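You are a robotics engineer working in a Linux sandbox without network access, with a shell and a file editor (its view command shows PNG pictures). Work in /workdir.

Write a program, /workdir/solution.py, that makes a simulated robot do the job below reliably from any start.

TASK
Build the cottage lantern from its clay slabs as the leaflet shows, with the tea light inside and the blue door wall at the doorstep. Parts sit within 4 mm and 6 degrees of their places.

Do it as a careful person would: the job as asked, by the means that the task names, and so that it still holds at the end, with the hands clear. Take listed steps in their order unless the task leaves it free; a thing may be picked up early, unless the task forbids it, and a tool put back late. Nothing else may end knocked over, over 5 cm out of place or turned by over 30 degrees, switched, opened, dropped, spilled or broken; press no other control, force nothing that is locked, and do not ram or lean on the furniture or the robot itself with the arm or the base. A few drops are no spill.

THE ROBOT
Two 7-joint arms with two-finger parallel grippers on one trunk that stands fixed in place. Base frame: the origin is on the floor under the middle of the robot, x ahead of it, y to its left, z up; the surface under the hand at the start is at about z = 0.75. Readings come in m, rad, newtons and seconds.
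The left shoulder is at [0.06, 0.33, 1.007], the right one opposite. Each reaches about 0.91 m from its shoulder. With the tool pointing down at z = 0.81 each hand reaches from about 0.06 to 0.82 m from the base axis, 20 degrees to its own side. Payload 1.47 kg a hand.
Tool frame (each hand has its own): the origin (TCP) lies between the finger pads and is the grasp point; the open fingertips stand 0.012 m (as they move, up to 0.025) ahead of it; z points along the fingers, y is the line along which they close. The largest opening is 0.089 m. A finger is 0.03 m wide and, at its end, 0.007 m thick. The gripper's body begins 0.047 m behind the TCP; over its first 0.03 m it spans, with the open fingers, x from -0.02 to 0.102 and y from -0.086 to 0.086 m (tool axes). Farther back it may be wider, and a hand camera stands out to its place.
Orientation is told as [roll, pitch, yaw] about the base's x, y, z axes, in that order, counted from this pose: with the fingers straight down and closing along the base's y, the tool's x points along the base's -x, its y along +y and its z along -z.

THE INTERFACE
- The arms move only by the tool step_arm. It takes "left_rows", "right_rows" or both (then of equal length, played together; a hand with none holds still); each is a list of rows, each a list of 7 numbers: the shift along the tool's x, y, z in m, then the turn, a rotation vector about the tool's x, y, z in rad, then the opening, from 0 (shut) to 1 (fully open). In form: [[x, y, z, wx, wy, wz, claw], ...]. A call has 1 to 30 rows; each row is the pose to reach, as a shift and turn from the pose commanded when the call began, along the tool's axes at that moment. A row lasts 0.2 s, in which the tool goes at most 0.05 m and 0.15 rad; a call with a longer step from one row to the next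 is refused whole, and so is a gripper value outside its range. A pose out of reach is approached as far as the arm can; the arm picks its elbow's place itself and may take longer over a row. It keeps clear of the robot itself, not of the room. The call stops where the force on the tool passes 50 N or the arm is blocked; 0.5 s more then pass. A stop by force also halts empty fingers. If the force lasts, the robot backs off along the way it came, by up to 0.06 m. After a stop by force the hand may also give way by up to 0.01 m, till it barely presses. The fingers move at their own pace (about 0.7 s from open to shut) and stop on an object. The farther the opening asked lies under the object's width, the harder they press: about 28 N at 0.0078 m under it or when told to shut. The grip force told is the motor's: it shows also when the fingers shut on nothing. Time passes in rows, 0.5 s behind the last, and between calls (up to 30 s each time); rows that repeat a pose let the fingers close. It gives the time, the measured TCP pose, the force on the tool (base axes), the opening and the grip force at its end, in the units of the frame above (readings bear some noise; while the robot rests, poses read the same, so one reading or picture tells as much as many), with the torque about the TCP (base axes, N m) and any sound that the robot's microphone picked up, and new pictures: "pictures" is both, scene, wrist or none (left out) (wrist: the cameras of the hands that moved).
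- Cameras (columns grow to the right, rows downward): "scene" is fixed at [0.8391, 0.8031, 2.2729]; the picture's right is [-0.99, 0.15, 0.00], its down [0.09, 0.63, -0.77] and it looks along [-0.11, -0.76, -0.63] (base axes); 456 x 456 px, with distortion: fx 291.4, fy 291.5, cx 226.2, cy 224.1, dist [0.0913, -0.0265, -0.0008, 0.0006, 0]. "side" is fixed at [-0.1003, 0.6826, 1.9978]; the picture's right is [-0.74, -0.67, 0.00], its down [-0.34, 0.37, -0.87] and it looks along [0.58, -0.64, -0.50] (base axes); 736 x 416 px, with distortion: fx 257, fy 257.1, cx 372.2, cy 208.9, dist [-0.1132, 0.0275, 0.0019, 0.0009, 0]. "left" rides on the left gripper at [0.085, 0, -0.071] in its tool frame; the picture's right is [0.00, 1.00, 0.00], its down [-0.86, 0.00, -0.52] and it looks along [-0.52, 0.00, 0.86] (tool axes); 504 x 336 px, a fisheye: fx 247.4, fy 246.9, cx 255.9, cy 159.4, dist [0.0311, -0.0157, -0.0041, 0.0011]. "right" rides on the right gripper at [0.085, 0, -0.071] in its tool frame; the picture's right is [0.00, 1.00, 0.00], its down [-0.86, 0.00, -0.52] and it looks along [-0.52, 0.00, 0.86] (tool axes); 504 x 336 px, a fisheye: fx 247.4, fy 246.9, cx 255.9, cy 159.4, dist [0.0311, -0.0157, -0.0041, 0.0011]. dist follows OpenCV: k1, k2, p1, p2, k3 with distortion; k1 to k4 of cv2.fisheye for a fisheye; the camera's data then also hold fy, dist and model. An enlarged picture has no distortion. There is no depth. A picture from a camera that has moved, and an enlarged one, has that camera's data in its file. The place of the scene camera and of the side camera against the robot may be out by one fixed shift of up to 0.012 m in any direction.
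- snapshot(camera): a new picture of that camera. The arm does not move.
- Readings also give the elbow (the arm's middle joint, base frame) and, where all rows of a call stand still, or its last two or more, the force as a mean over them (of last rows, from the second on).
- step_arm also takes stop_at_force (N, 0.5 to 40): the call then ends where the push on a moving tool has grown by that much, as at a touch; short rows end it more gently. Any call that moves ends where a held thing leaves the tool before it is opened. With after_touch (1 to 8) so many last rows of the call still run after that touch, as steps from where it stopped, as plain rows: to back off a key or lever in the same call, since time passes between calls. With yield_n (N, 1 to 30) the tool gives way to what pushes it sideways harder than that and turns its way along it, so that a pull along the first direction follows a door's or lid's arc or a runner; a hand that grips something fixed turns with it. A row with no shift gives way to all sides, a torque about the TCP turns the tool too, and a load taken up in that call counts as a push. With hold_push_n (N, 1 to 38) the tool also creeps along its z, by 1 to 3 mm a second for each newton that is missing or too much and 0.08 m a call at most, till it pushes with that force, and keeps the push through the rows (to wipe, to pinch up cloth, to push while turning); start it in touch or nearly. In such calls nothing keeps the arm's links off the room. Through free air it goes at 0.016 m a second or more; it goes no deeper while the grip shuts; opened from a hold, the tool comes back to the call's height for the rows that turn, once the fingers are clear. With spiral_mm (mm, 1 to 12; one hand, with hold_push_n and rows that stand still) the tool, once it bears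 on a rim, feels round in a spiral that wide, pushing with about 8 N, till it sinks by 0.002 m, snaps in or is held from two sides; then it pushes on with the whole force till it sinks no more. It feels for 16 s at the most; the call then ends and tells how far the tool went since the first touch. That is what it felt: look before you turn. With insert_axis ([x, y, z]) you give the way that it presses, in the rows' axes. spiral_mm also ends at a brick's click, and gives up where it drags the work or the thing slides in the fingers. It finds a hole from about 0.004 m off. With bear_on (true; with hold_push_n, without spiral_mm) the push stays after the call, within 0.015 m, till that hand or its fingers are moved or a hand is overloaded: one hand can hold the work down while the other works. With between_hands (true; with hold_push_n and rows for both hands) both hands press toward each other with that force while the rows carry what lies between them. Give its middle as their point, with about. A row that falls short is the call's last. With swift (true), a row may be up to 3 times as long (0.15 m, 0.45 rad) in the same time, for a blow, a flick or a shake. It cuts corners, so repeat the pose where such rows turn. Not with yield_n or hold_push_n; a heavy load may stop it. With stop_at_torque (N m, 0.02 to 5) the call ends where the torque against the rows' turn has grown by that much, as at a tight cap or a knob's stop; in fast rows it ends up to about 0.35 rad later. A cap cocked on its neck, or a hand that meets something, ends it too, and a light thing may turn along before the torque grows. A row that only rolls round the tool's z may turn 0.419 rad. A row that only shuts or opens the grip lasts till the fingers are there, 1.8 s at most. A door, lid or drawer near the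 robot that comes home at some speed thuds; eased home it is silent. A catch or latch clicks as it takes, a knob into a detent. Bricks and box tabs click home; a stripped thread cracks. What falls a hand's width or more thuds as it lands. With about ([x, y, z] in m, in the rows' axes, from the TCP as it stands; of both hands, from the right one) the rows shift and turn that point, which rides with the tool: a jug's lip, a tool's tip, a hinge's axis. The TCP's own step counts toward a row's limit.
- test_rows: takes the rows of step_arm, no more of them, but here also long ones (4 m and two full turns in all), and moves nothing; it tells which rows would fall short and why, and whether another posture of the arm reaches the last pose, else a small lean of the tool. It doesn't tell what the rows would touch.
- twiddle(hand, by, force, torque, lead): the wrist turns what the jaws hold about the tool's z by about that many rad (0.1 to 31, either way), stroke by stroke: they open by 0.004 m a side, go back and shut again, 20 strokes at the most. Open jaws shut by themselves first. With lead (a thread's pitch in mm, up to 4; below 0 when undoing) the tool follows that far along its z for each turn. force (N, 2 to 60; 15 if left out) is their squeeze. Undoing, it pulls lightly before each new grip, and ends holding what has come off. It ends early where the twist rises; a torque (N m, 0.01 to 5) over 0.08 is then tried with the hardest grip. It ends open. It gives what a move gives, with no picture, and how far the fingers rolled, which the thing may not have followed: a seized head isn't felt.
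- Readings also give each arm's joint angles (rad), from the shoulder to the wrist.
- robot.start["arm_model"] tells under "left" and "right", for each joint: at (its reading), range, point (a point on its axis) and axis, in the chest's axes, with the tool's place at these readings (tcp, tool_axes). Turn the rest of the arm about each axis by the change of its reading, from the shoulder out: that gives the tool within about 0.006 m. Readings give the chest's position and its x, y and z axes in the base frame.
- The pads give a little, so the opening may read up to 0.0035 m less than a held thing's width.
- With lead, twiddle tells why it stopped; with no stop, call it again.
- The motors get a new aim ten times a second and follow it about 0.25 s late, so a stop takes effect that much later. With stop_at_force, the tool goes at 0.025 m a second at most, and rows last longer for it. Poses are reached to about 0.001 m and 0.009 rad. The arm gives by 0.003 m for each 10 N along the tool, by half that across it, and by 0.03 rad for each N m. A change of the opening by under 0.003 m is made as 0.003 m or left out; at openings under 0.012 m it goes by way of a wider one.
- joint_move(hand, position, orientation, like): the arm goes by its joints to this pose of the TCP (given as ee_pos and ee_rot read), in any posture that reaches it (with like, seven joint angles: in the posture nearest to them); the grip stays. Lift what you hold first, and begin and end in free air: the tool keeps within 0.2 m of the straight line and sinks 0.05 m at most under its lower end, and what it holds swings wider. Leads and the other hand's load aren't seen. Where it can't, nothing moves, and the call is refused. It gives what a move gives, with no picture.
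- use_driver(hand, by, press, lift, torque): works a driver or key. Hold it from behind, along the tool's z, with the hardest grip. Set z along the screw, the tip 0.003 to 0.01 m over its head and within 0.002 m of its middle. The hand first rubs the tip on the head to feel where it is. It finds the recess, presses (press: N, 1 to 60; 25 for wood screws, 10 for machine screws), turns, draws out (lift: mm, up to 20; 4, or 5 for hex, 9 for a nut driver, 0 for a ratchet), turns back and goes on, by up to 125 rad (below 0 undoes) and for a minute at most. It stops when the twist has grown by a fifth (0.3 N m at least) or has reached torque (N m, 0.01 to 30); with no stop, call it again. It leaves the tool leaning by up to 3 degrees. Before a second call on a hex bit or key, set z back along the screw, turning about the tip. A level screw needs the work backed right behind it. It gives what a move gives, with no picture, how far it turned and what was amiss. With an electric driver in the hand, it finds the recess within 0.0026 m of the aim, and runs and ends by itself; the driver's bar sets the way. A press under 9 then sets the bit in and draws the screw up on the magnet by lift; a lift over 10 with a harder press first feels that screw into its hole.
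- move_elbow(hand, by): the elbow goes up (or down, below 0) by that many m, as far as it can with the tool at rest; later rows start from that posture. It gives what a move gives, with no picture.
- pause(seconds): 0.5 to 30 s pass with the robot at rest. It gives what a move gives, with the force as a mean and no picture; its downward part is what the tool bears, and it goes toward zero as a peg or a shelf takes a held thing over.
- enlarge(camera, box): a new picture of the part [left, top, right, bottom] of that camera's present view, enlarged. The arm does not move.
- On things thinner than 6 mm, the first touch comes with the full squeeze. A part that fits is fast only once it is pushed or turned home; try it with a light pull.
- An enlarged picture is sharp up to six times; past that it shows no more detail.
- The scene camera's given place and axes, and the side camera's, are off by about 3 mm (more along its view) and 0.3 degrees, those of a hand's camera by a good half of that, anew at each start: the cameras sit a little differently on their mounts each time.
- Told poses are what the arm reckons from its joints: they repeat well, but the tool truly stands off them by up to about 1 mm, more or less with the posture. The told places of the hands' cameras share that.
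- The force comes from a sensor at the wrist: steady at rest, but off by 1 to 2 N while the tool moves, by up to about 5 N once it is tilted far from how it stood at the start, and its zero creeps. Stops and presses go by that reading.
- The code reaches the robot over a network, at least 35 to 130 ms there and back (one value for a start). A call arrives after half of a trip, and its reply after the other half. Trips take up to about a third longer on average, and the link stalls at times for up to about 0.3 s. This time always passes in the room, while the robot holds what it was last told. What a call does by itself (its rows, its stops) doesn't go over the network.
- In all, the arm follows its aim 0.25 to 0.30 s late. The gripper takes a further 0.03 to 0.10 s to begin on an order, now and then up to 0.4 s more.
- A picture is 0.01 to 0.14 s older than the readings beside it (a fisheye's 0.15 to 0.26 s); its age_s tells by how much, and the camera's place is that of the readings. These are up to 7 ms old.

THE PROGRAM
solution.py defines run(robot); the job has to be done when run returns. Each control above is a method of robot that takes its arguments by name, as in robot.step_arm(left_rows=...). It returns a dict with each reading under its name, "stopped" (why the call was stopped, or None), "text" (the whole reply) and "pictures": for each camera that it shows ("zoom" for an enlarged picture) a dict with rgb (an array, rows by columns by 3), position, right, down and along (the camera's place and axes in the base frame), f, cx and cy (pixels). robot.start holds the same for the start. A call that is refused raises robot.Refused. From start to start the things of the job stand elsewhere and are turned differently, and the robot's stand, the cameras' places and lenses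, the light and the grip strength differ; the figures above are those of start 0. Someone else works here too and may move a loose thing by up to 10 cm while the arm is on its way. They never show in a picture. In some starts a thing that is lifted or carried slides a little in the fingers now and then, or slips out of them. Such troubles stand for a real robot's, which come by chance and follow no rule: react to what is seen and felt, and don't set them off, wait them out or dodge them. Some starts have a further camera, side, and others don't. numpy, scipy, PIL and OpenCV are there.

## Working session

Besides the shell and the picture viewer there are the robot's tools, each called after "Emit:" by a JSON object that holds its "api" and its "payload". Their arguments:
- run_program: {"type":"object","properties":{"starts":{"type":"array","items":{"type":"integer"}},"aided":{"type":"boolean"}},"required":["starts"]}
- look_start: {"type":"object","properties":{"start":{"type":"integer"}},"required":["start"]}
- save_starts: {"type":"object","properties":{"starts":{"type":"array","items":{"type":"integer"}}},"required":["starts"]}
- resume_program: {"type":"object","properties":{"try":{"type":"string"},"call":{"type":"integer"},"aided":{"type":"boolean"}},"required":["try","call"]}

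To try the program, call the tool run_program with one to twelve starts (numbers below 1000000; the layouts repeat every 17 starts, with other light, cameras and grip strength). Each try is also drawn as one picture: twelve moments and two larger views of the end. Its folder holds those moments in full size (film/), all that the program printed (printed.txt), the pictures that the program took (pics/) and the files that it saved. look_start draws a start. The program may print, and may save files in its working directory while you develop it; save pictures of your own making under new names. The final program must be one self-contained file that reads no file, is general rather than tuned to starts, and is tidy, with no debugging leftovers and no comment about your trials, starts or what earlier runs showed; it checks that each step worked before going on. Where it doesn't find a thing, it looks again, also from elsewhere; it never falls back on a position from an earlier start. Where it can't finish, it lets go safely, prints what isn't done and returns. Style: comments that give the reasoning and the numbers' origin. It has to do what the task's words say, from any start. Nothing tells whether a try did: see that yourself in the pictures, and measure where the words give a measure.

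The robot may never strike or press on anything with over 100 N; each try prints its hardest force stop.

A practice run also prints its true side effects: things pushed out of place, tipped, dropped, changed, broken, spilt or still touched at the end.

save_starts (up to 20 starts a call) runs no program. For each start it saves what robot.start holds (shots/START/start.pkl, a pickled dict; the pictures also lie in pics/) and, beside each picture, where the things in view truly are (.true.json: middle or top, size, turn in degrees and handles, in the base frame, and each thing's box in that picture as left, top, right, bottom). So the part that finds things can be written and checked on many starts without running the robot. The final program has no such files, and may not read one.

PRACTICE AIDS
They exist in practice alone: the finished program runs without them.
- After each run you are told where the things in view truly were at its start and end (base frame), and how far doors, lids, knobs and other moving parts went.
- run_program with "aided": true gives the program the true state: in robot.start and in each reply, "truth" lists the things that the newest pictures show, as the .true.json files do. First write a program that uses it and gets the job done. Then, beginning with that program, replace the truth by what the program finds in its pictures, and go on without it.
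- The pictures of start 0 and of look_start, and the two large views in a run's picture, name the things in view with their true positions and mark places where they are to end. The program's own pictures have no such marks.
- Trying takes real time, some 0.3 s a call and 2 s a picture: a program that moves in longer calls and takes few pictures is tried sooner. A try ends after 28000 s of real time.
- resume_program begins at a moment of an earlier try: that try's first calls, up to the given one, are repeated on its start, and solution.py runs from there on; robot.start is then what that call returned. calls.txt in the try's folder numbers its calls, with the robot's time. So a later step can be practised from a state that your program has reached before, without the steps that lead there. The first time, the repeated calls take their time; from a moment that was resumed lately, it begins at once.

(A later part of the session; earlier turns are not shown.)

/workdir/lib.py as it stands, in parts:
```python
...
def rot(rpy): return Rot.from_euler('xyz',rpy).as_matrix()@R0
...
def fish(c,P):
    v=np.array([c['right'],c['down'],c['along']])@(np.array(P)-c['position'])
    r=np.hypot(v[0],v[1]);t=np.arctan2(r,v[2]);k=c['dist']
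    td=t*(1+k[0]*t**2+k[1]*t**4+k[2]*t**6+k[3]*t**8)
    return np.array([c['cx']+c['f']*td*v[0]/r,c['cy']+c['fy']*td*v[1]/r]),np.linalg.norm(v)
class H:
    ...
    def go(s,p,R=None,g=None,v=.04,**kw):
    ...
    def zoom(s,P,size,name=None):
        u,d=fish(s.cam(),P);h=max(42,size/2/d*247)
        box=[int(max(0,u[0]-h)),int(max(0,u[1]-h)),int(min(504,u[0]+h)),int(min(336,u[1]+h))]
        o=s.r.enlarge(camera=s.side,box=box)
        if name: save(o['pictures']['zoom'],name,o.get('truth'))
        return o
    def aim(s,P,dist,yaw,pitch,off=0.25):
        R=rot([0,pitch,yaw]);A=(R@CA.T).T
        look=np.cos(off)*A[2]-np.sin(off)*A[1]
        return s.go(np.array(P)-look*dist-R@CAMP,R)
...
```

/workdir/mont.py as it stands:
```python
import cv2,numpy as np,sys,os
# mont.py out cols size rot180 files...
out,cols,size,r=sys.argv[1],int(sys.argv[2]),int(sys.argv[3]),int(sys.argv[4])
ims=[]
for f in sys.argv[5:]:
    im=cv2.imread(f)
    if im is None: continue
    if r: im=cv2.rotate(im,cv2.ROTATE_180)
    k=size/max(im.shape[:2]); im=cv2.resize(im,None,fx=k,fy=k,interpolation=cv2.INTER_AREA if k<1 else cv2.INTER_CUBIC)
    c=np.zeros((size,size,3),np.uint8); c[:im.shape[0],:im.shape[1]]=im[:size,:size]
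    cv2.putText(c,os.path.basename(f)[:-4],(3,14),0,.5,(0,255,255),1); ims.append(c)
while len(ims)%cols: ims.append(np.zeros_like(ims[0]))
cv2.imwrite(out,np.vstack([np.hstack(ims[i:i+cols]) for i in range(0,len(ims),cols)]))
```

Emit:
{"api": "run_program", "payload": {"starts": [0]}}

```text
start 0: the program ran to its end; ended at 50 s after 57 calls; force stops 0; side effects: none; picture: runs/004_start0/film.png
truly, at the start (base frame, m): green floor slab middle [0.62, -0.076, 0.773], turned -90.0 degrees; battery tea light middle [0.481, -0.153, 0.778], turned 165.0 degrees; brown corner post middle [0.532, -0.466, 0.806], turned -31.0 degrees; brown corner post middle [0.397, -0.199, 0.796], turned 54.0 degrees; brown corner post middle [0.535, -0.21, 0.806], turned -40.0 degrees; brown corner post middle [0.718, -0.551, 0.762], turned -7.0 degrees; door wall middle [0.537, 0.119, 0.779], turned -90.0 degrees; long grey wall middle [0.467, 0.12, 0.779], turned -90.0 degrees; short grey wall middle [0.467, 0.25, 0.779], turned -90.0 degrees; short grey wall middle [0.537, 0.249, 0.779], turned -90.0 degrees; window wall middle [0.607, 0.119, 0.779], turned -90.0 degrees; window wall middle [0.677, 0.118, 0.779], turned -90.0 degrees; gable wall middle [0.607, 0.249, 0.795], turned -90.0 degrees; gable wall middle [0.677, 0.248, 0.795], turned -90.0 degrees; ridge beam middle [0.445, -0.033, 0.778], turned -56.0 degrees; crested roof piece middle [0.655, -0.236, 0.795], turned -90.0 degrees
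truly, at the end (base frame, m): green floor slab middle [0.62, -0.076, 0.773], turned -90.0 degrees; battery tea light middle [0.481, -0.153, 0.778], turned 165.0 degrees; brown corner post middle [0.532, -0.466, 0.806], turned -31.0 degrees; brown corner post middle [0.397, -0.199, 0.796], turned 54.0 degrees; brown corner post middle [0.535, -0.21, 0.806], turned -40.0 degrees; brown corner post middle [0.718, -0.551, 0.762], turned -7.0 degrees; door wall middle [0.537, 0.119, 0.779], turned -90.0 degrees; long grey wall middle [0.467, 0.12, 0.779], turned -90.0 degrees; short grey wall middle [0.467, 0.25, 0.779], turned -90.0 degrees; short grey wall middle [0.537, 0.249, 0.779], turned -90.0 degrees; window wall middle [0.607, 0.119, 0.779], turned -90.0 degrees; window wall middle [0.677, 0.118, 0.779], turned -90.0 degrees; gable wall middle [0.607, 0.249, 0.795], turned -90.0 degrees; gable wall middle [0.677, 0.248, 0.795], turned -90.0 degrees; ridge beam middle [0.445, -0.033, 0.778], turned -56.0 degrees; crested roof piece middle [0.655, -0.236, 0.795], turned -90.0 degrees
[0.45, -0.1002, 1.0001] [ 0.  -0.2  0.1] [-0.1, -0.2, -0.1] 0.0448
[-0.867, 1.571, -2.436] [1.709, -0.834, -1.595, 2.454, 1.061, 0.873, -2.335]
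17.9 None [0.4413, -0.0502, 1.2151] [ -8.7  52.3 -12.6] [0.0, 0.2, 0.1] 0.0888
19.4 None [0.4501, -0.1002, 1.0001] [ 0.1 -0.2  0.1] [0.1, -0.3, -0.1] 0.022
20.5 None [0.4501, -0.1002, 1.0001] [ 0.1 -0.2  0.1] [0.0, -0.3, -0.1] 0.022
[-0.864, 1.57, -2.435] [1.709, -0.834, -1.595, 2.454, 1.061, 0.873, -2.335]
21.4 None [0.4411, -0.0508, 1.2152] [ -8.9  51.7 -12.5] [-0.1, 0.1, 0.0] 0.0888
22.9 None [0.4501, -0.1002, 1.0001] [ 0.1 -0.2  0.1] [0.0, -0.4, 0.0] 0.0
23.9 None [0.4501, -0.1002, 1.0001] [ 0.1 -0.2  0.1] [-0.1, -0.3, -0.1] 0.0
[-0.864, 1.571, -2.435] [1.709, -0.834, -1.595, 2.454, 1.061, 0.873, -2.335]
24.8 None [0.4412, -0.0508, 1.2151] [ -8.8  51.7 -12.6] [-0.2, 0.0, 0.0] 0.0888
28.6 None [0.4501, -0.1, 0.9999] [ 0.1  0.  -0.1] [-0.1, -0.6, 0.1] 0.0
29.6 None [0.4501, -0.1, 1.0] [0.1 0.  0. ] [-0.1, -0.5, -0.1] 0.0
30.7 None [0.4501, -0.1, 1.0] [0.1 0.  0. ] [-0.1, -0.5, 0.0] 0.0
[-1.573, 0.003, 3.14] [1.74, -0.599, -1.669, 2.435, 1.23, 1.072, -0.862]
31.6 None [0.4408, -0.0534, 1.2142] [ -9.2  49.1 -13.5] [-0.1, 0.1, 0.1] 0.0888
33.5 None [0.4501, -0.0999, 1.0] [0.1 0.1 0. ] [-0.1, -0.6, -0.1] 0.0888
34.6 None [0.4501, -0.0999, 1.0] [0.1 0.1 0. ] [-0.1, -0.4, -0.1] 0.0888
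[-1.573, 0.003, 3.14] [1.74, -0.599, -1.669, 2.435, 1.23, 1.072, -0.862]
35.5 None [0.441, -0.0534, 1.214] [ -9.   49.1 -13.7] [-0.3, -0.1, 0.1] 0.0888
39.2 None [0.4505, -0.1005, 1.0004] [ 0.5 -0.5  0.4] [-0.1, -0.4, 0.0] 0.0888
40.3 None [0.4505, -0.1005, 1.0004] [ 0.5 -0.5  0.4] [-0.1, -0.3, -0.1] 0.0888
41.3 None [0.4505, -0.1004, 1.0004] [ 0.5 -0.4  0.4] [0.0, -0.3, 0.1] 0.0888
[-0.749, -1.567, 2.318] [1.784, -0.44, -1.744, 2.424, 1.321, 1.21, 0.675]
42.2 None [0.4406, -0.0542, 1.2137] [ -9.4  48.3 -14. ] [-0.2, 0.1, 0.1] 0.0888
43.9 None [0.4505, -0.1005, 1.0004] [ 0.5 -0.5  0.4] [-0.1, -0.3, -0.1] 0.0216
44.9 None [0.4505, -0.1005, 1.0004] [ 0.5 -0.5  0.4] [0.0, -0.2, 0.0] 0.0216
[-0.753, -1.567, 2.323] [1.784, -0.44, -1.744, 2.424, 1.321, 1.21, 0.675]
45.9 None [0.4404, -0.0551, 1.2134] [ -9.6  47.4 -14.3] [-0.2, 0.0, -0.1] 0.0888
47.8 None [0.4505, -0.1005, 1.0004] [ 0.5 -0.5  0.4] [-0.1, -0.4, -0.1] 0.0
48.8 None [0.4505, -0.1005, 1.0004] [ 0.5 -0.5  0.4] [0.0, -0.2, -0.2] 0.0
[-0.747, -1.567, 2.316] [1.784, -0.44, -1.744, 2.424, 1.321, 1.21, 0.675]
49.7 None [0.4402, -0.0549, 1.2137] [ -9.8  47.6 -14. ] [-0.5, 0.1, 0.2] 0.0888
```

```bash
cd /workdir/runs/004_start0; head -6 printed.txt | cut -c1-900; python3 ../../mont.py ../../v/a.png 3 500 0 gall_0_1.png gall_0_0.25.png gall_0_0.png gall_1_0.png gall_2_1.png gall_2_0.png gtip_0_1.png gtip_0_0.25.png gtip_1_0.png
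```

```text
{'stopped': None, 'text': 'right hand would fall short: row 20, 21, 22, 23, 24, 25, 26, 27, 28, 29, 30 (row 20: joint 1 at its end (1 is at the shoulder); short by 0.007 m and 0.0 rad; no clear posture reaches the last pose from here)', 'right hand would fall short': 'row 20, 21, 22, 23, 24, 25, 26, 27, 28, 29, 30 (row 20: joint 1 at its end (1 is at the shoulder); short by 0.007 m and 0.0 rad; no clear posture reaches the last pose from here)'}
{'stopped': None, 'text': 'right hand would fall short: row 18, 19, 20, 21, 22, 23, 24, 25, 26, 27, 28, 29, 30 (row 18: the arm is stretched; short by 0.007 m and 0.0 rad; no clear posture reaches the last pose from here)', 'right hand would fall short': 'row 18, 19, 20, 21, 22, 23, 24, 25, 26, 27, 28, 29, 30 (row 18: the arm is stretched; short by 0.007 m and 0.0 rad; no clear posture reaches the last pose from here)'}
{'stopped': None, 'text': 'right hand would fall short: row 19, 20, 21, 22, 23, 24, 25, 26, 27, 28, 29, 30 (row 19: joint 1 at its end (1 is at the shoulder); short by 0.011 m and 0.0 rad; no clear posture reaches the last pose from here)', 'right hand would fall short': 'row 19, 20, 21, 22, 23, 24, 25, 26, 27, 28, 29, 30 (row 19: joint 1 at its end (1 is at the shoulder); short by 0.011 m and 0.0 rad; no clear posture reaches the last pose from here)'}
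{'stopped': None, 'text': 'left hand would fall short: row 20, 21, 22, 23, 24, 25, 26, 27, 28, 29, 30 (row 20: joint 7 at its end (1 is at the shoulder); short by 0.014 m and 0.0 rad; no clear posture reaches the last pose from here)', 'left hand would fall short': 'row 20, 21, 22, 23, 24, 25, 26, 27, 28, 29, 30 (row 20: joint 7 at its end (1 is at the shoulder); short by 0.014 m and 0.0 rad; no clear posture reaches the last pose from here)'}
{'stopped': None, 'text': 'left hand would fall short: row 17, 18, 19, 20, 21, 22, 23, 24, 25, 26, 27, 28, 29, 30 (row 17: the arm is stretched; short by 0.01 m and 0.0 rad; no clear posture reaches the last pose from here)', 'left hand would fall short': 'row 17, 18, 19, 20, 21, 22, 23, 24, 25, 26, 27, 28, 29, 30 (row 17: the arm is stretched; short by 0.01 m and 0.0 rad; no clear posture reaches the last pose from here)'}
{'stopped': None, 'text': 'left hand would fall short: row 18, 19, 20, 21, 22, 23, 24, 25, 26, 27, 28, 29, 30 (row 18: joint 7 at its end (1 is at the shoulder); short by 0.007 m and 0.0 rad; no clear posture reaches the last pose from here)', 'left hand would fall short': 'row 18, 19, 20, 21, 22, 23, 24, 25, 26, 27, 28, 29, 30 (row 18: joint 7 at its end (1 is at the shoulder); short by 0.007 m and 0.0 rad; no clear posture reaches the last pose from here)'}
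```

View /workdir/v/a.png

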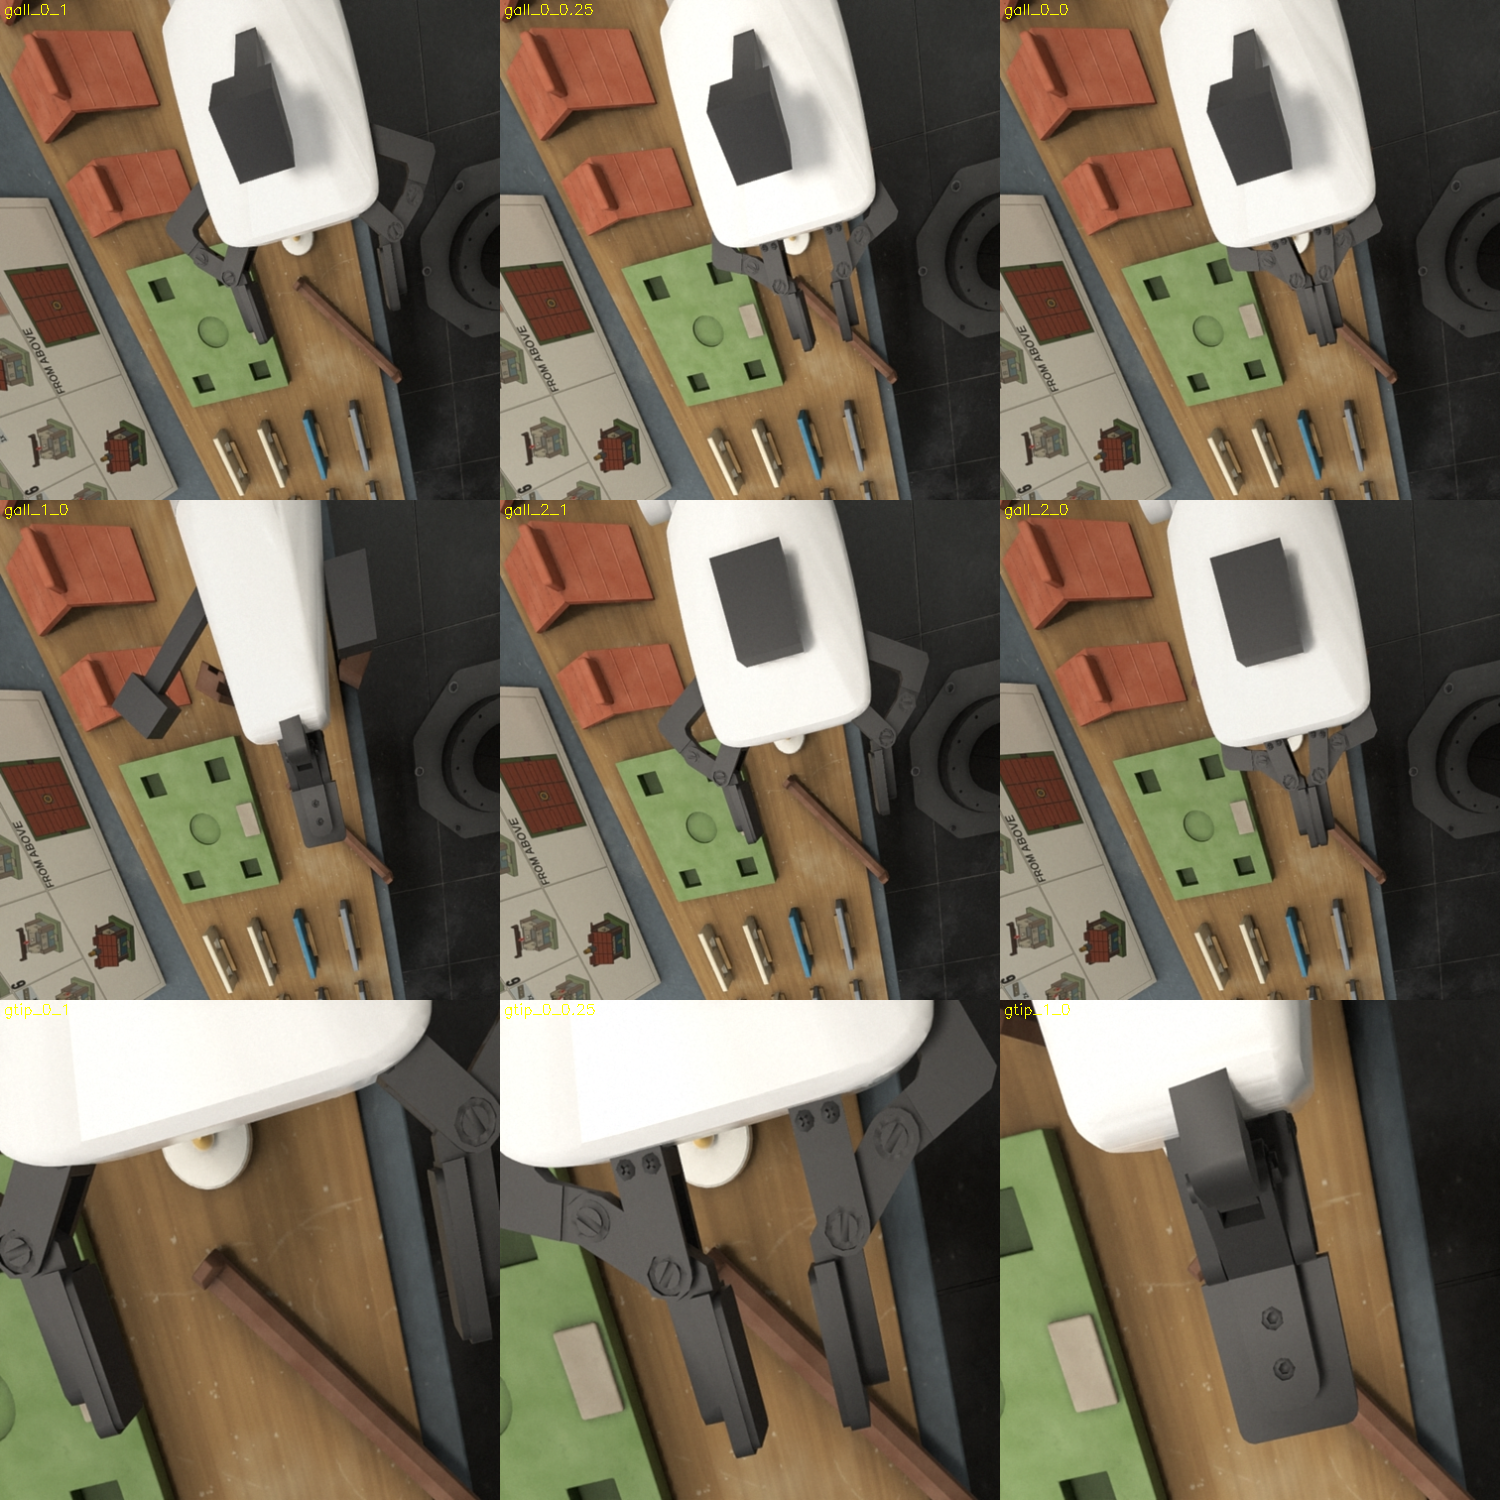

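```bash
cd /workdir; cat > meas.py <<'EOF'
from lib import *
def load(n):
    d=json.load(open(n+'.json'));d['rgb']=cv2.imread(n+'.png')[...,::-1]
    for k in('position','right','down','along'): d[k]=np.array(d[k])
    return d
def rect(d,o,u,v,ur,vr,px=500,step=10,label=''):
    "plane o+a*u+b*v, a in ur (mm), b in vr (mm), b up"
    s=px/max(ur[1]-ur[0],vr[1]-vr[0])
    a,b=np.meshgrid(ur[0]+(np.arange(px)+.5)/s,vr[1]-(np.arange(px)+.5)/s)
    P=np.array(o)+a[...,None]*np.array(u)/1e3+b[...,None]*np.array(v)/1e3-d['position']
    z=P@d['along'];x=d['cx']+d['f']*(P@d['right'])/z;y=d['cy']+d['f']*(P@d['down'])/z
    im=cv2.remap(np.ascontiguousarray(d['rgb'][...,::-1]),x.astype('f'),y.astype('f'),cv2.INTER_CUBIC)
    im=(255*(im/255.)**.65).astype('u1');g=im.copy()
    for a in np.arange(np.ceil(ur[0]/step)*step,ur[1],step):
        X=int((a-ur[0])*s);cv2.line(g,(X,0),(X,px),(255,255,0),1);cv2.putText(im,'%d'%a,(X+1,px-4),0,.35,(0,0,255),1);cv2.putText(g,'%d'%a,(X+1,px-4),0,.35,(0,0,255),1)
    for b in np.arange(np.ceil(vr[0]/step)*step,vr[1],step):
        Y=int((vr[1]-b)*s);cv2.line(g,(0,Y),(px,Y),(255,255,0),1);cv2.putText(im,'%d'%b,(1,Y-2),0,.35,(0,0,255),1);cv2.putText(g,'%d'%b,(1,Y-2),0,.35,(0,0,255),1)
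    im=cv2.addWeighted(im,.65,g,.35,0);cv2.putText(im,label,(30,14),0,.5,(0,255,255),1)
    return im
def sheet(ims,cols,out):
    while len(ims)%cols: ims.append(np.zeros_like(ims[0]))
    cv2.imwrite(out,np.vstack([np.hstack(ims[i:i+cols]) for i in range(0,len(ims),cols)]))
EOF
python3 -c "
from meas import *
ims=[]
for n,ax,off,ur,vr,st in [('gall_2_1',1,-.005,(-110,110),(-190,30),20),('gall_2_0',1,-.005,(-110,110),(-190,30),20),('gall_1_0',0,0,(-80,140),(-190,30),20),('gtip_2_0.25',1,-.012,(-50,50),(-65,35),10),('gtip_2_0',1,-.012,(-50,50),(-65,35),10),('gtip_1_0',0,.007,(-50,50),(-65,35),10)]:
    d=load('runs/004_start0/'+n);R=rot(d['truth']['rot']);p=np.array(d['truth']['p'])
    nrm=R[:,1-ax];sg=np.sign(nrm@(d['position']-p));print(n,R.T@(d['position']-p),d['truth']['w'])
    ims.append(rect(d,p+nrm*sg*abs(off),R[:,ax],R[:,2],ur,vr,step=st,label=n))
sheet(ims,3,'v/a.png')
"
```

```text
gall_2_1 [-0.28446584  0.02540028 -0.03663796] 0.0888
gall_2_0 [-0.28426084  0.02509987 -0.03803832] 0.0
gall_1_0 [-0.02538663 -0.28555573 -0.03521266] 0.0
gtip_2_0.25 [-0.28426174  0.02513228 -0.03810806] 0.0216
gtip_2_0 [-0.28426084  0.02509987 -0.03803832] 0.0
gtip_1_0 [-0.02528663 -0.28555543 -0.0352125 ] 0.0
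```

View /workdir/v/a.png

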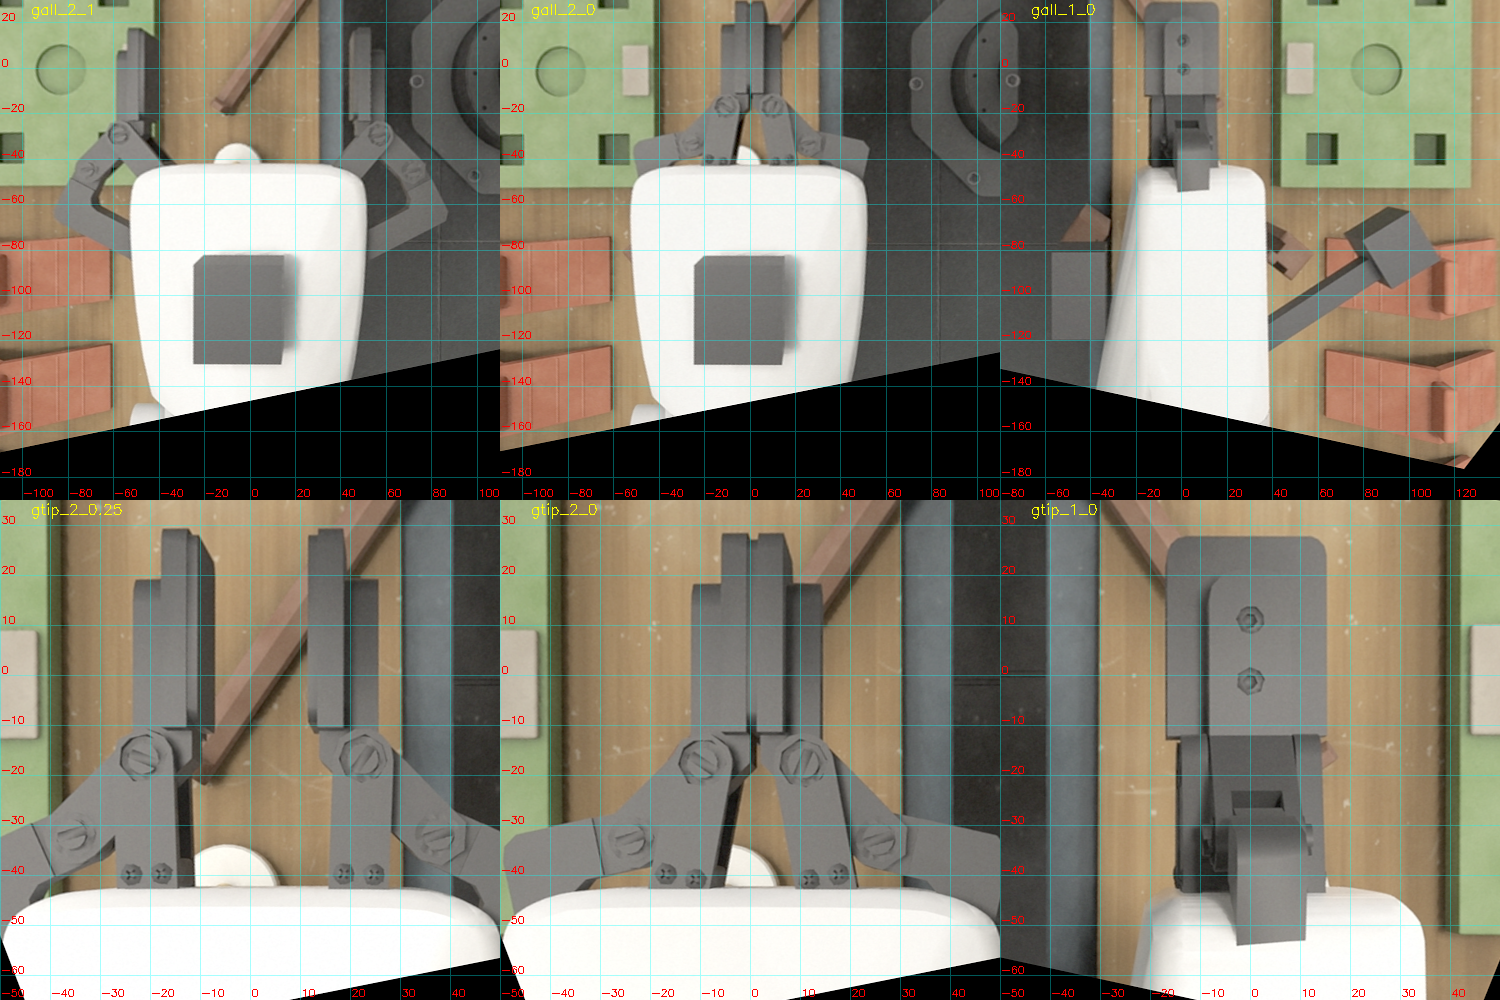

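```bash
cd /workdir; cat > solution.py <<'EOF'
import sys; sys.path.insert(0,'/workdir')
from lib import *
def run(robot):
    r=H(robot,'right');l=H(robot,'left')
    def shot(h,n,P,sz,dist,yaw,pitch,off=.45):
        h.go([h.p[0],h.p[1],max(h.p[2],.97)])
        h.aim(P,dist,yaw,pitch,off=off);h.go(h.p)
        h.zoom(P,sz,n)
    l.go([.35,.45,1.05])
    shot(r,'ptop',[.535,-.21,.852],.04,.13,0,0,.5)
    shot(r,'sock',[.58,-.136,.782],.05,.19,0,0,.5)
    shot(r,'sock1',[.58,-.136,.782],.05,.22,0,-.4,.2)
    shot(r,'rec',[.62,-.076,.782],.06,.19,0,0,.5)
    shot(r,'rec1',[.62,-.076,.782],.06,.22,0,-.5,.2)
    shot(r,'slab',[.62,-.076,.782],.21,.26,0,.2,.3)
    shot(r,'tea',[.481,-.153,.778],.05,.3,0,-.8,.2)
    shot(r,'pot',[.53,-.385,.772],.05,.3,0,-.8,.2)
    shot(r,'pottop',[.53,-.385,.785],.05,.19,0,0,.5)
    shot(r,'chim',[.655,-.396,.83],.07,.3,0,-.8,.2)
    shot(r,'roof',[.655,-.236,.80],.1,.3,0,-.8,.2)
    shot(r,'chim1',[.655,-.396,.81],.16,.3,-1.57,-.7,.2)
    shot(r,'roof1',[.655,-.236,.79],.16,.3,-1.57,-.7,.2)
    shot(r,'lyA',[.712,-.597,.762],.05,.3,-1.3,-.3,.2)
    shot(r,'lyB',[.724,-.505,.762],.05,.3,-1.3,-.6,.2)
    shot(r,'lyC',[.718,-.551,.762],.11,.3,0,-.8,.2)
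    shot(r,'beamend',[.496,-.108,.778],.05,.28,-.98,-.6,.2)
    shot(r,'beamside',[.496,-.108,.778],.06,.3,-2.55,-.6,.2)
    r.go([r.p[0],r.p[1],1.05]);r.go([.35,-.45,1.05],rot([0,0,0]))
    shot(l,'gable',[.607,.249,.795],.085,.27,0,-.6,.2)
    shot(l,'gabletop',[.607,.249,.82],.085,.18,0,0,.5)
    shot(l,'door',[.537,.119,.779],.12,.27,0,-.6,.2)
    shot(l,'win',[.607,.119,.779],.12,.27,0,-.6,.2)
    shot(l,'short',[.467,.25,.779],.085,.27,0,-.6,.2)
    shot(l,'shorttop',[.467,.25,.798],.085,.18,0,0,.5)
    shot(l,'shortend',[.467,.25,.779],.06,.25,1.57,-.4,.2)
    shot(l,'beamend2',[.394,.042,.778],.05,.25,2.16,-.5,.2)
EOF
```

```text
(no output)
```

Emit:
{"api": "run_program", "payload": {"starts": [0]}}

```text
start 0: the program ran to its end; ended at 127 s after 107 calls; force stops 0; side effects: none; picture: runs/005_start0/film.png
truly, at the start (base frame, m): green floor slab middle [0.62, -0.076, 0.773], turned -90.0 degrees; battery tea light middle [0.481, -0.153, 0.778], turned 165.0 degrees; brown corner post middle [0.532, -0.466, 0.806], turned -31.0 degrees; brown corner post middle [0.397, -0.199, 0.796], turned 54.0 degrees; brown corner post middle [0.535, -0.21, 0.806], turned -40.0 degrees; brown corner post middle [0.718, -0.551, 0.762], turned -7.0 degrees; door wall middle [0.537, 0.119, 0.779], turned -90.0 degrees; long grey wall middle [0.467, 0.12, 0.779], turned -90.0 degrees; short grey wall middle [0.467, 0.25, 0.779], turned -90.0 degrees; short grey wall middle [0.537, 0.249, 0.779], turned -90.0 degrees; window wall middle [0.607, 0.119, 0.779], turned -90.0 degrees; window wall middle [0.677, 0.118, 0.779], turned -90.0 degrees; gable wall middle [0.607, 0.249, 0.795], turned -90.0 degrees; gable wall middle [0.677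, 0.248, 0.795], turned -90.0 degrees; ridge beam middle [0.445, -0.033, 0.778], turned -56.0 degrees; crested roof piece middle [0.655, -0.236, 0.795], turned -90.0 degrees
truly, at the end (base frame, m): green floor slab middle [0.62, -0.076, 0.773], turned -90.0 degrees; battery tea light middle [0.481, -0.153, 0.778], turned 165.0 degrees; brown corner post middle [0.532, -0.466, 0.806], turned -31.0 degrees; brown corner post middle [0.397, -0.199, 0.796], turned 54.0 degrees; brown corner post middle [0.535, -0.21, 0.806], turned -40.0 degrees; brown corner post middle [0.718, -0.551, 0.762], turned -7.0 degrees; door wall middle [0.537, 0.119, 0.779], turned -90.0 degrees; long grey wall middle [0.467, 0.12, 0.779], turned -90.0 degrees; short grey wall middle [0.467, 0.25, 0.779], turned -90.0 degrees; short grey wall middle [0.537, 0.249, 0.779], turned -90.0 degrees; window wall middle [0.607, 0.119, 0.779], turned -90.0 degrees; window wall middle [0.677, 0.118, 0.779], turned -90.0 degrees; gable wall middle [0.607, 0.249, 0.795], turned -90.0 degrees; gable wall middle [0.677, 0.248, 0.795], turned -90.0 degrees; ridge beam middle [0.445, -0.033, 0.778], turned -56.0 degrees; crested roof piece middle [0.655, -0.236, 0.795], turned -90.0 degrees
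.5 -0.1 -0.9] [0.2, 0.0, 0.4] 0.0888
77.5 None [0.5546, -0.5508, 0.9688] [-0.7  0.2 -1.2] [-0.1, -0.2, 0.2] 0.0888
81.1 None [0.4313, -0.0114, 0.9319] [ 0.   0.1 -0.2] [-0.1, 0.0, 0.2] 0.0888
82.2 None [0.4314, -0.0116, 0.9319] [ 0.1 -0.1 -0.2] [0.1, -0.1, 0.3] 0.0888
83.3 None [0.4317, -0.012, 0.9707] [ 0.4 -0.5  0.7] [0.2, 0.2, 0.2] 0.0888
84.4 None [0.4483, -0.0144, 0.9683] [-157.6   19.8   24.4] [-0.2, 0.1, -0.1] 0.0888
85.5 None [0.4485, -0.0145, 0.9686] [ 0.2 -0.1  0.3] [0.2, 0.1, 0.4] 0.0888
86.5 None [0.4491, -0.0157, 0.9874] [  0.8  -1.3 -62.6] [-0.2, 0.0, 0.5] 0.0888
89.9 None [0.3506, -0.4505, 1.05] [ 0.6 -0.5  0. ] [0.1, 0.0, 0.4] 0.0888
91.0 None [0.3498, 0.4495, 1.0502] [-0.2 -0.5  0.2] [-0.5, 0.0, 0.2] 0.0888
93.2 None [0.4989, 0.2483, 0.9436] [ 0.  -0.7  0.4] [0.3, 0.0, 0.4] 0.0888
94.3 None [0.4989, 0.2486, 0.9437] [ 0.  -0.4  0.5] [0.1, -0.2, 0.3] 0.0888
95.5 None [0.4991, 0.2482, 0.9702] [ 0.2 -0.8  0.2] [0.2, -0.3, 0.1] 0.0888
97.7 None [0.6845, 0.2484, 0.9291] [ 0.  -0.6  0.3] [-0.5, 0.1, 0.3] 0.0888
98.8 None [0.6844, 0.2484, 0.9294] [-0.1 -0.6  0.6] [-0.4, 0.1, 0.1] 0.0888
100.1 None [0.6837, 0.2484, 0.9702] [-0.8 -0.6  0.2] [-0.3, 0.0, 0.1] 0.0888
102.6 None [0.4287, 0.1184, 0.9278] [-0.2 -0.6  0.6] [0.3, -0.2, 0.2] 0.0888
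103.7 None [0.4289, 0.1185, 0.9273] [ 0.  -0.5  0.1] [0.2, -0.3, 0.3] 0.0888
105.0 None [0.4281, 0.1184, 0.9701] [-0.8 -0.6  0.1] [0.2, -0.1, 0.4] 0.0888
106.5 None [0.4991, 0.1191, 0.9274] [0.2 0.1 0.2] [0.2, -0.3, 0.4] 0.0888
107.5 None [0.4988, 0.1191, 0.9275] [-0.1  0.1  0.3] [0.3, -0.2, 0.4] 0.0888
108.9 None [0.4985, 0.1187, 0.9703] [-0.4 -0.3  0.3] [0.4, -0.2, 0.2] 0.0888
110.7 None [0.359, 0.2499, 0.9271] [ 0.1 -0.1 -0.1] [0.1, -0.2, 0.3] 0.0888
111.8 None [0.3593, 0.2497, 0.9275] [ 0.4 -0.3  0.3] [0.2, -0.3, 0.4] 0.0888
113.2 None [0.3586, 0.2495, 0.9703] [-0.3 -0.5  0.3] [0.2, -0.3, 0.1] 0.0888
115.0 None [0.545, 0.2495, 0.9073] [ 0.5 -0.5  0.5] [-0.5, 0.5, -0.1] 0.0888
116.1 None [0.5446, 0.2497, 0.9073] [ 0.1 -0.3  0.5] [-0.4, 0.2, -0.2] 0.0888
117.7 None [0.5443, 0.2501, 0.9708] [-0.2  0.1  0.8] [-0.1, -0.1, -0.5] 0.0888
121.2 None [0.4673, 0.1864, 0.9311] [ 0.4 -0.6  0.1] [-0.1, 0.3, 0.1] 0.0888
122.2 None [0.4673, 0.1865, 0.9311] [ 0.4 -0.5  0.1] [0.0, 0.3, 0.1] 0.0888
123.4 None [0.4672, 0.187, 0.9704] [ 0.3 -0.   0.4] [-0.6, 0.3, -0.3] 0.0888
125.6 None [0.4365, -0.0233, 0.9234] [-0.8 -0.6  0.5] [-0.5, 0.4, 0.0] 0.0888
126.7 None [0.4365, -0.0229, 0.9234] [-0.8 -0.2  0.5] [-0.5, 0.4, -0.2] 0.0888
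```

```bash
cd /workdir; python3 -c "
from meas import *
X,Y,Z=np.eye(3)
def U(a): a=np.radians(a);return np.array([np.cos(a),np.sin(a),0])
L=lambda n:load('runs/005_start0/'+n)
ims=[rect(L('ptop'),[.535,-.21,.852],U(-40),U(50),(-18,18),(-18,18),step=4,label='ptop'),
rect(L('sock'),[.58,-.136,.782],-Y,X,(-22,22),(-22,22),step=4,label='sock'),
rect(L('slab'),[.62,-.076,.782],-Y,X,(-100,100),(-100,100),step=20,label='slab'),
rect(L('sock1'),[.593,-.136,.782],-Y,Z,(-22,22),(-30,14),step=4,label='sock1 far wall'),
rect(L('rec'),[.62,-.076,.782],-Y,X,(-26,26),(-26,26),step=4,label='rec'),
rect(L('rec1'),[.641,-.076,.782],-Y,Z,(-22,22),(-30,14),step=4,label='rec far wall'),
rect(L('gable'),[.603,.249,.76],-Y,Z,(-42,42),(-4,80),step=10,label='gable'),
rect(L('door'),[.533,.119,.76],-Y,Z,(-60,60),(-30,90),step=10,label='door'),
rect(L('win'),[.603,.119,.76],-Y,Z,(-60,60),(-30,90),step=10,label='win'),
]
sheet(ims,3,'v/a.png')
ims=[rect(L('tea'),[.481,-.153,.76],-Y,Z,(-28,28),(-12,44),step=4,label='tea'),
rect(L('pot'),[.53,-.385,.76],-Y,Z,(-25,25),(-12,38),step=4,label='pot'),
rect(L('chim'),[.655,-.396,.76],-Y,Z,(-35,35),(30,100),step=5,label='chim'),
rect(L('roof'),[.655,-.236,.76],-Y,Z,(-35,35),(20,90),step=5,label='roof'),
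rect(L('roof1'),[.655,-.209,.76],X,Z,(-75,75),(-40,110),step=10,label='roof1'),
rect(L('beamend2'),np.array([.445,-.033,.76])-.091*U(-56),U(34),Z,(-24,24),(-4,44),step=4,label='beamend2'),
rect(L('shortend'),[.467,.216,.76],X,Z,(-28,28),(-6,50),step=4,label='shortend'),
cv2.resize(L('lyA')['rgb'][...,::-1],(500,500)),cv2.resize(L('lyC')['rgb'][...,::-1],(500,500))]
sheet(ims,3,'v/b.png')
"
```

```text
(no output)
```

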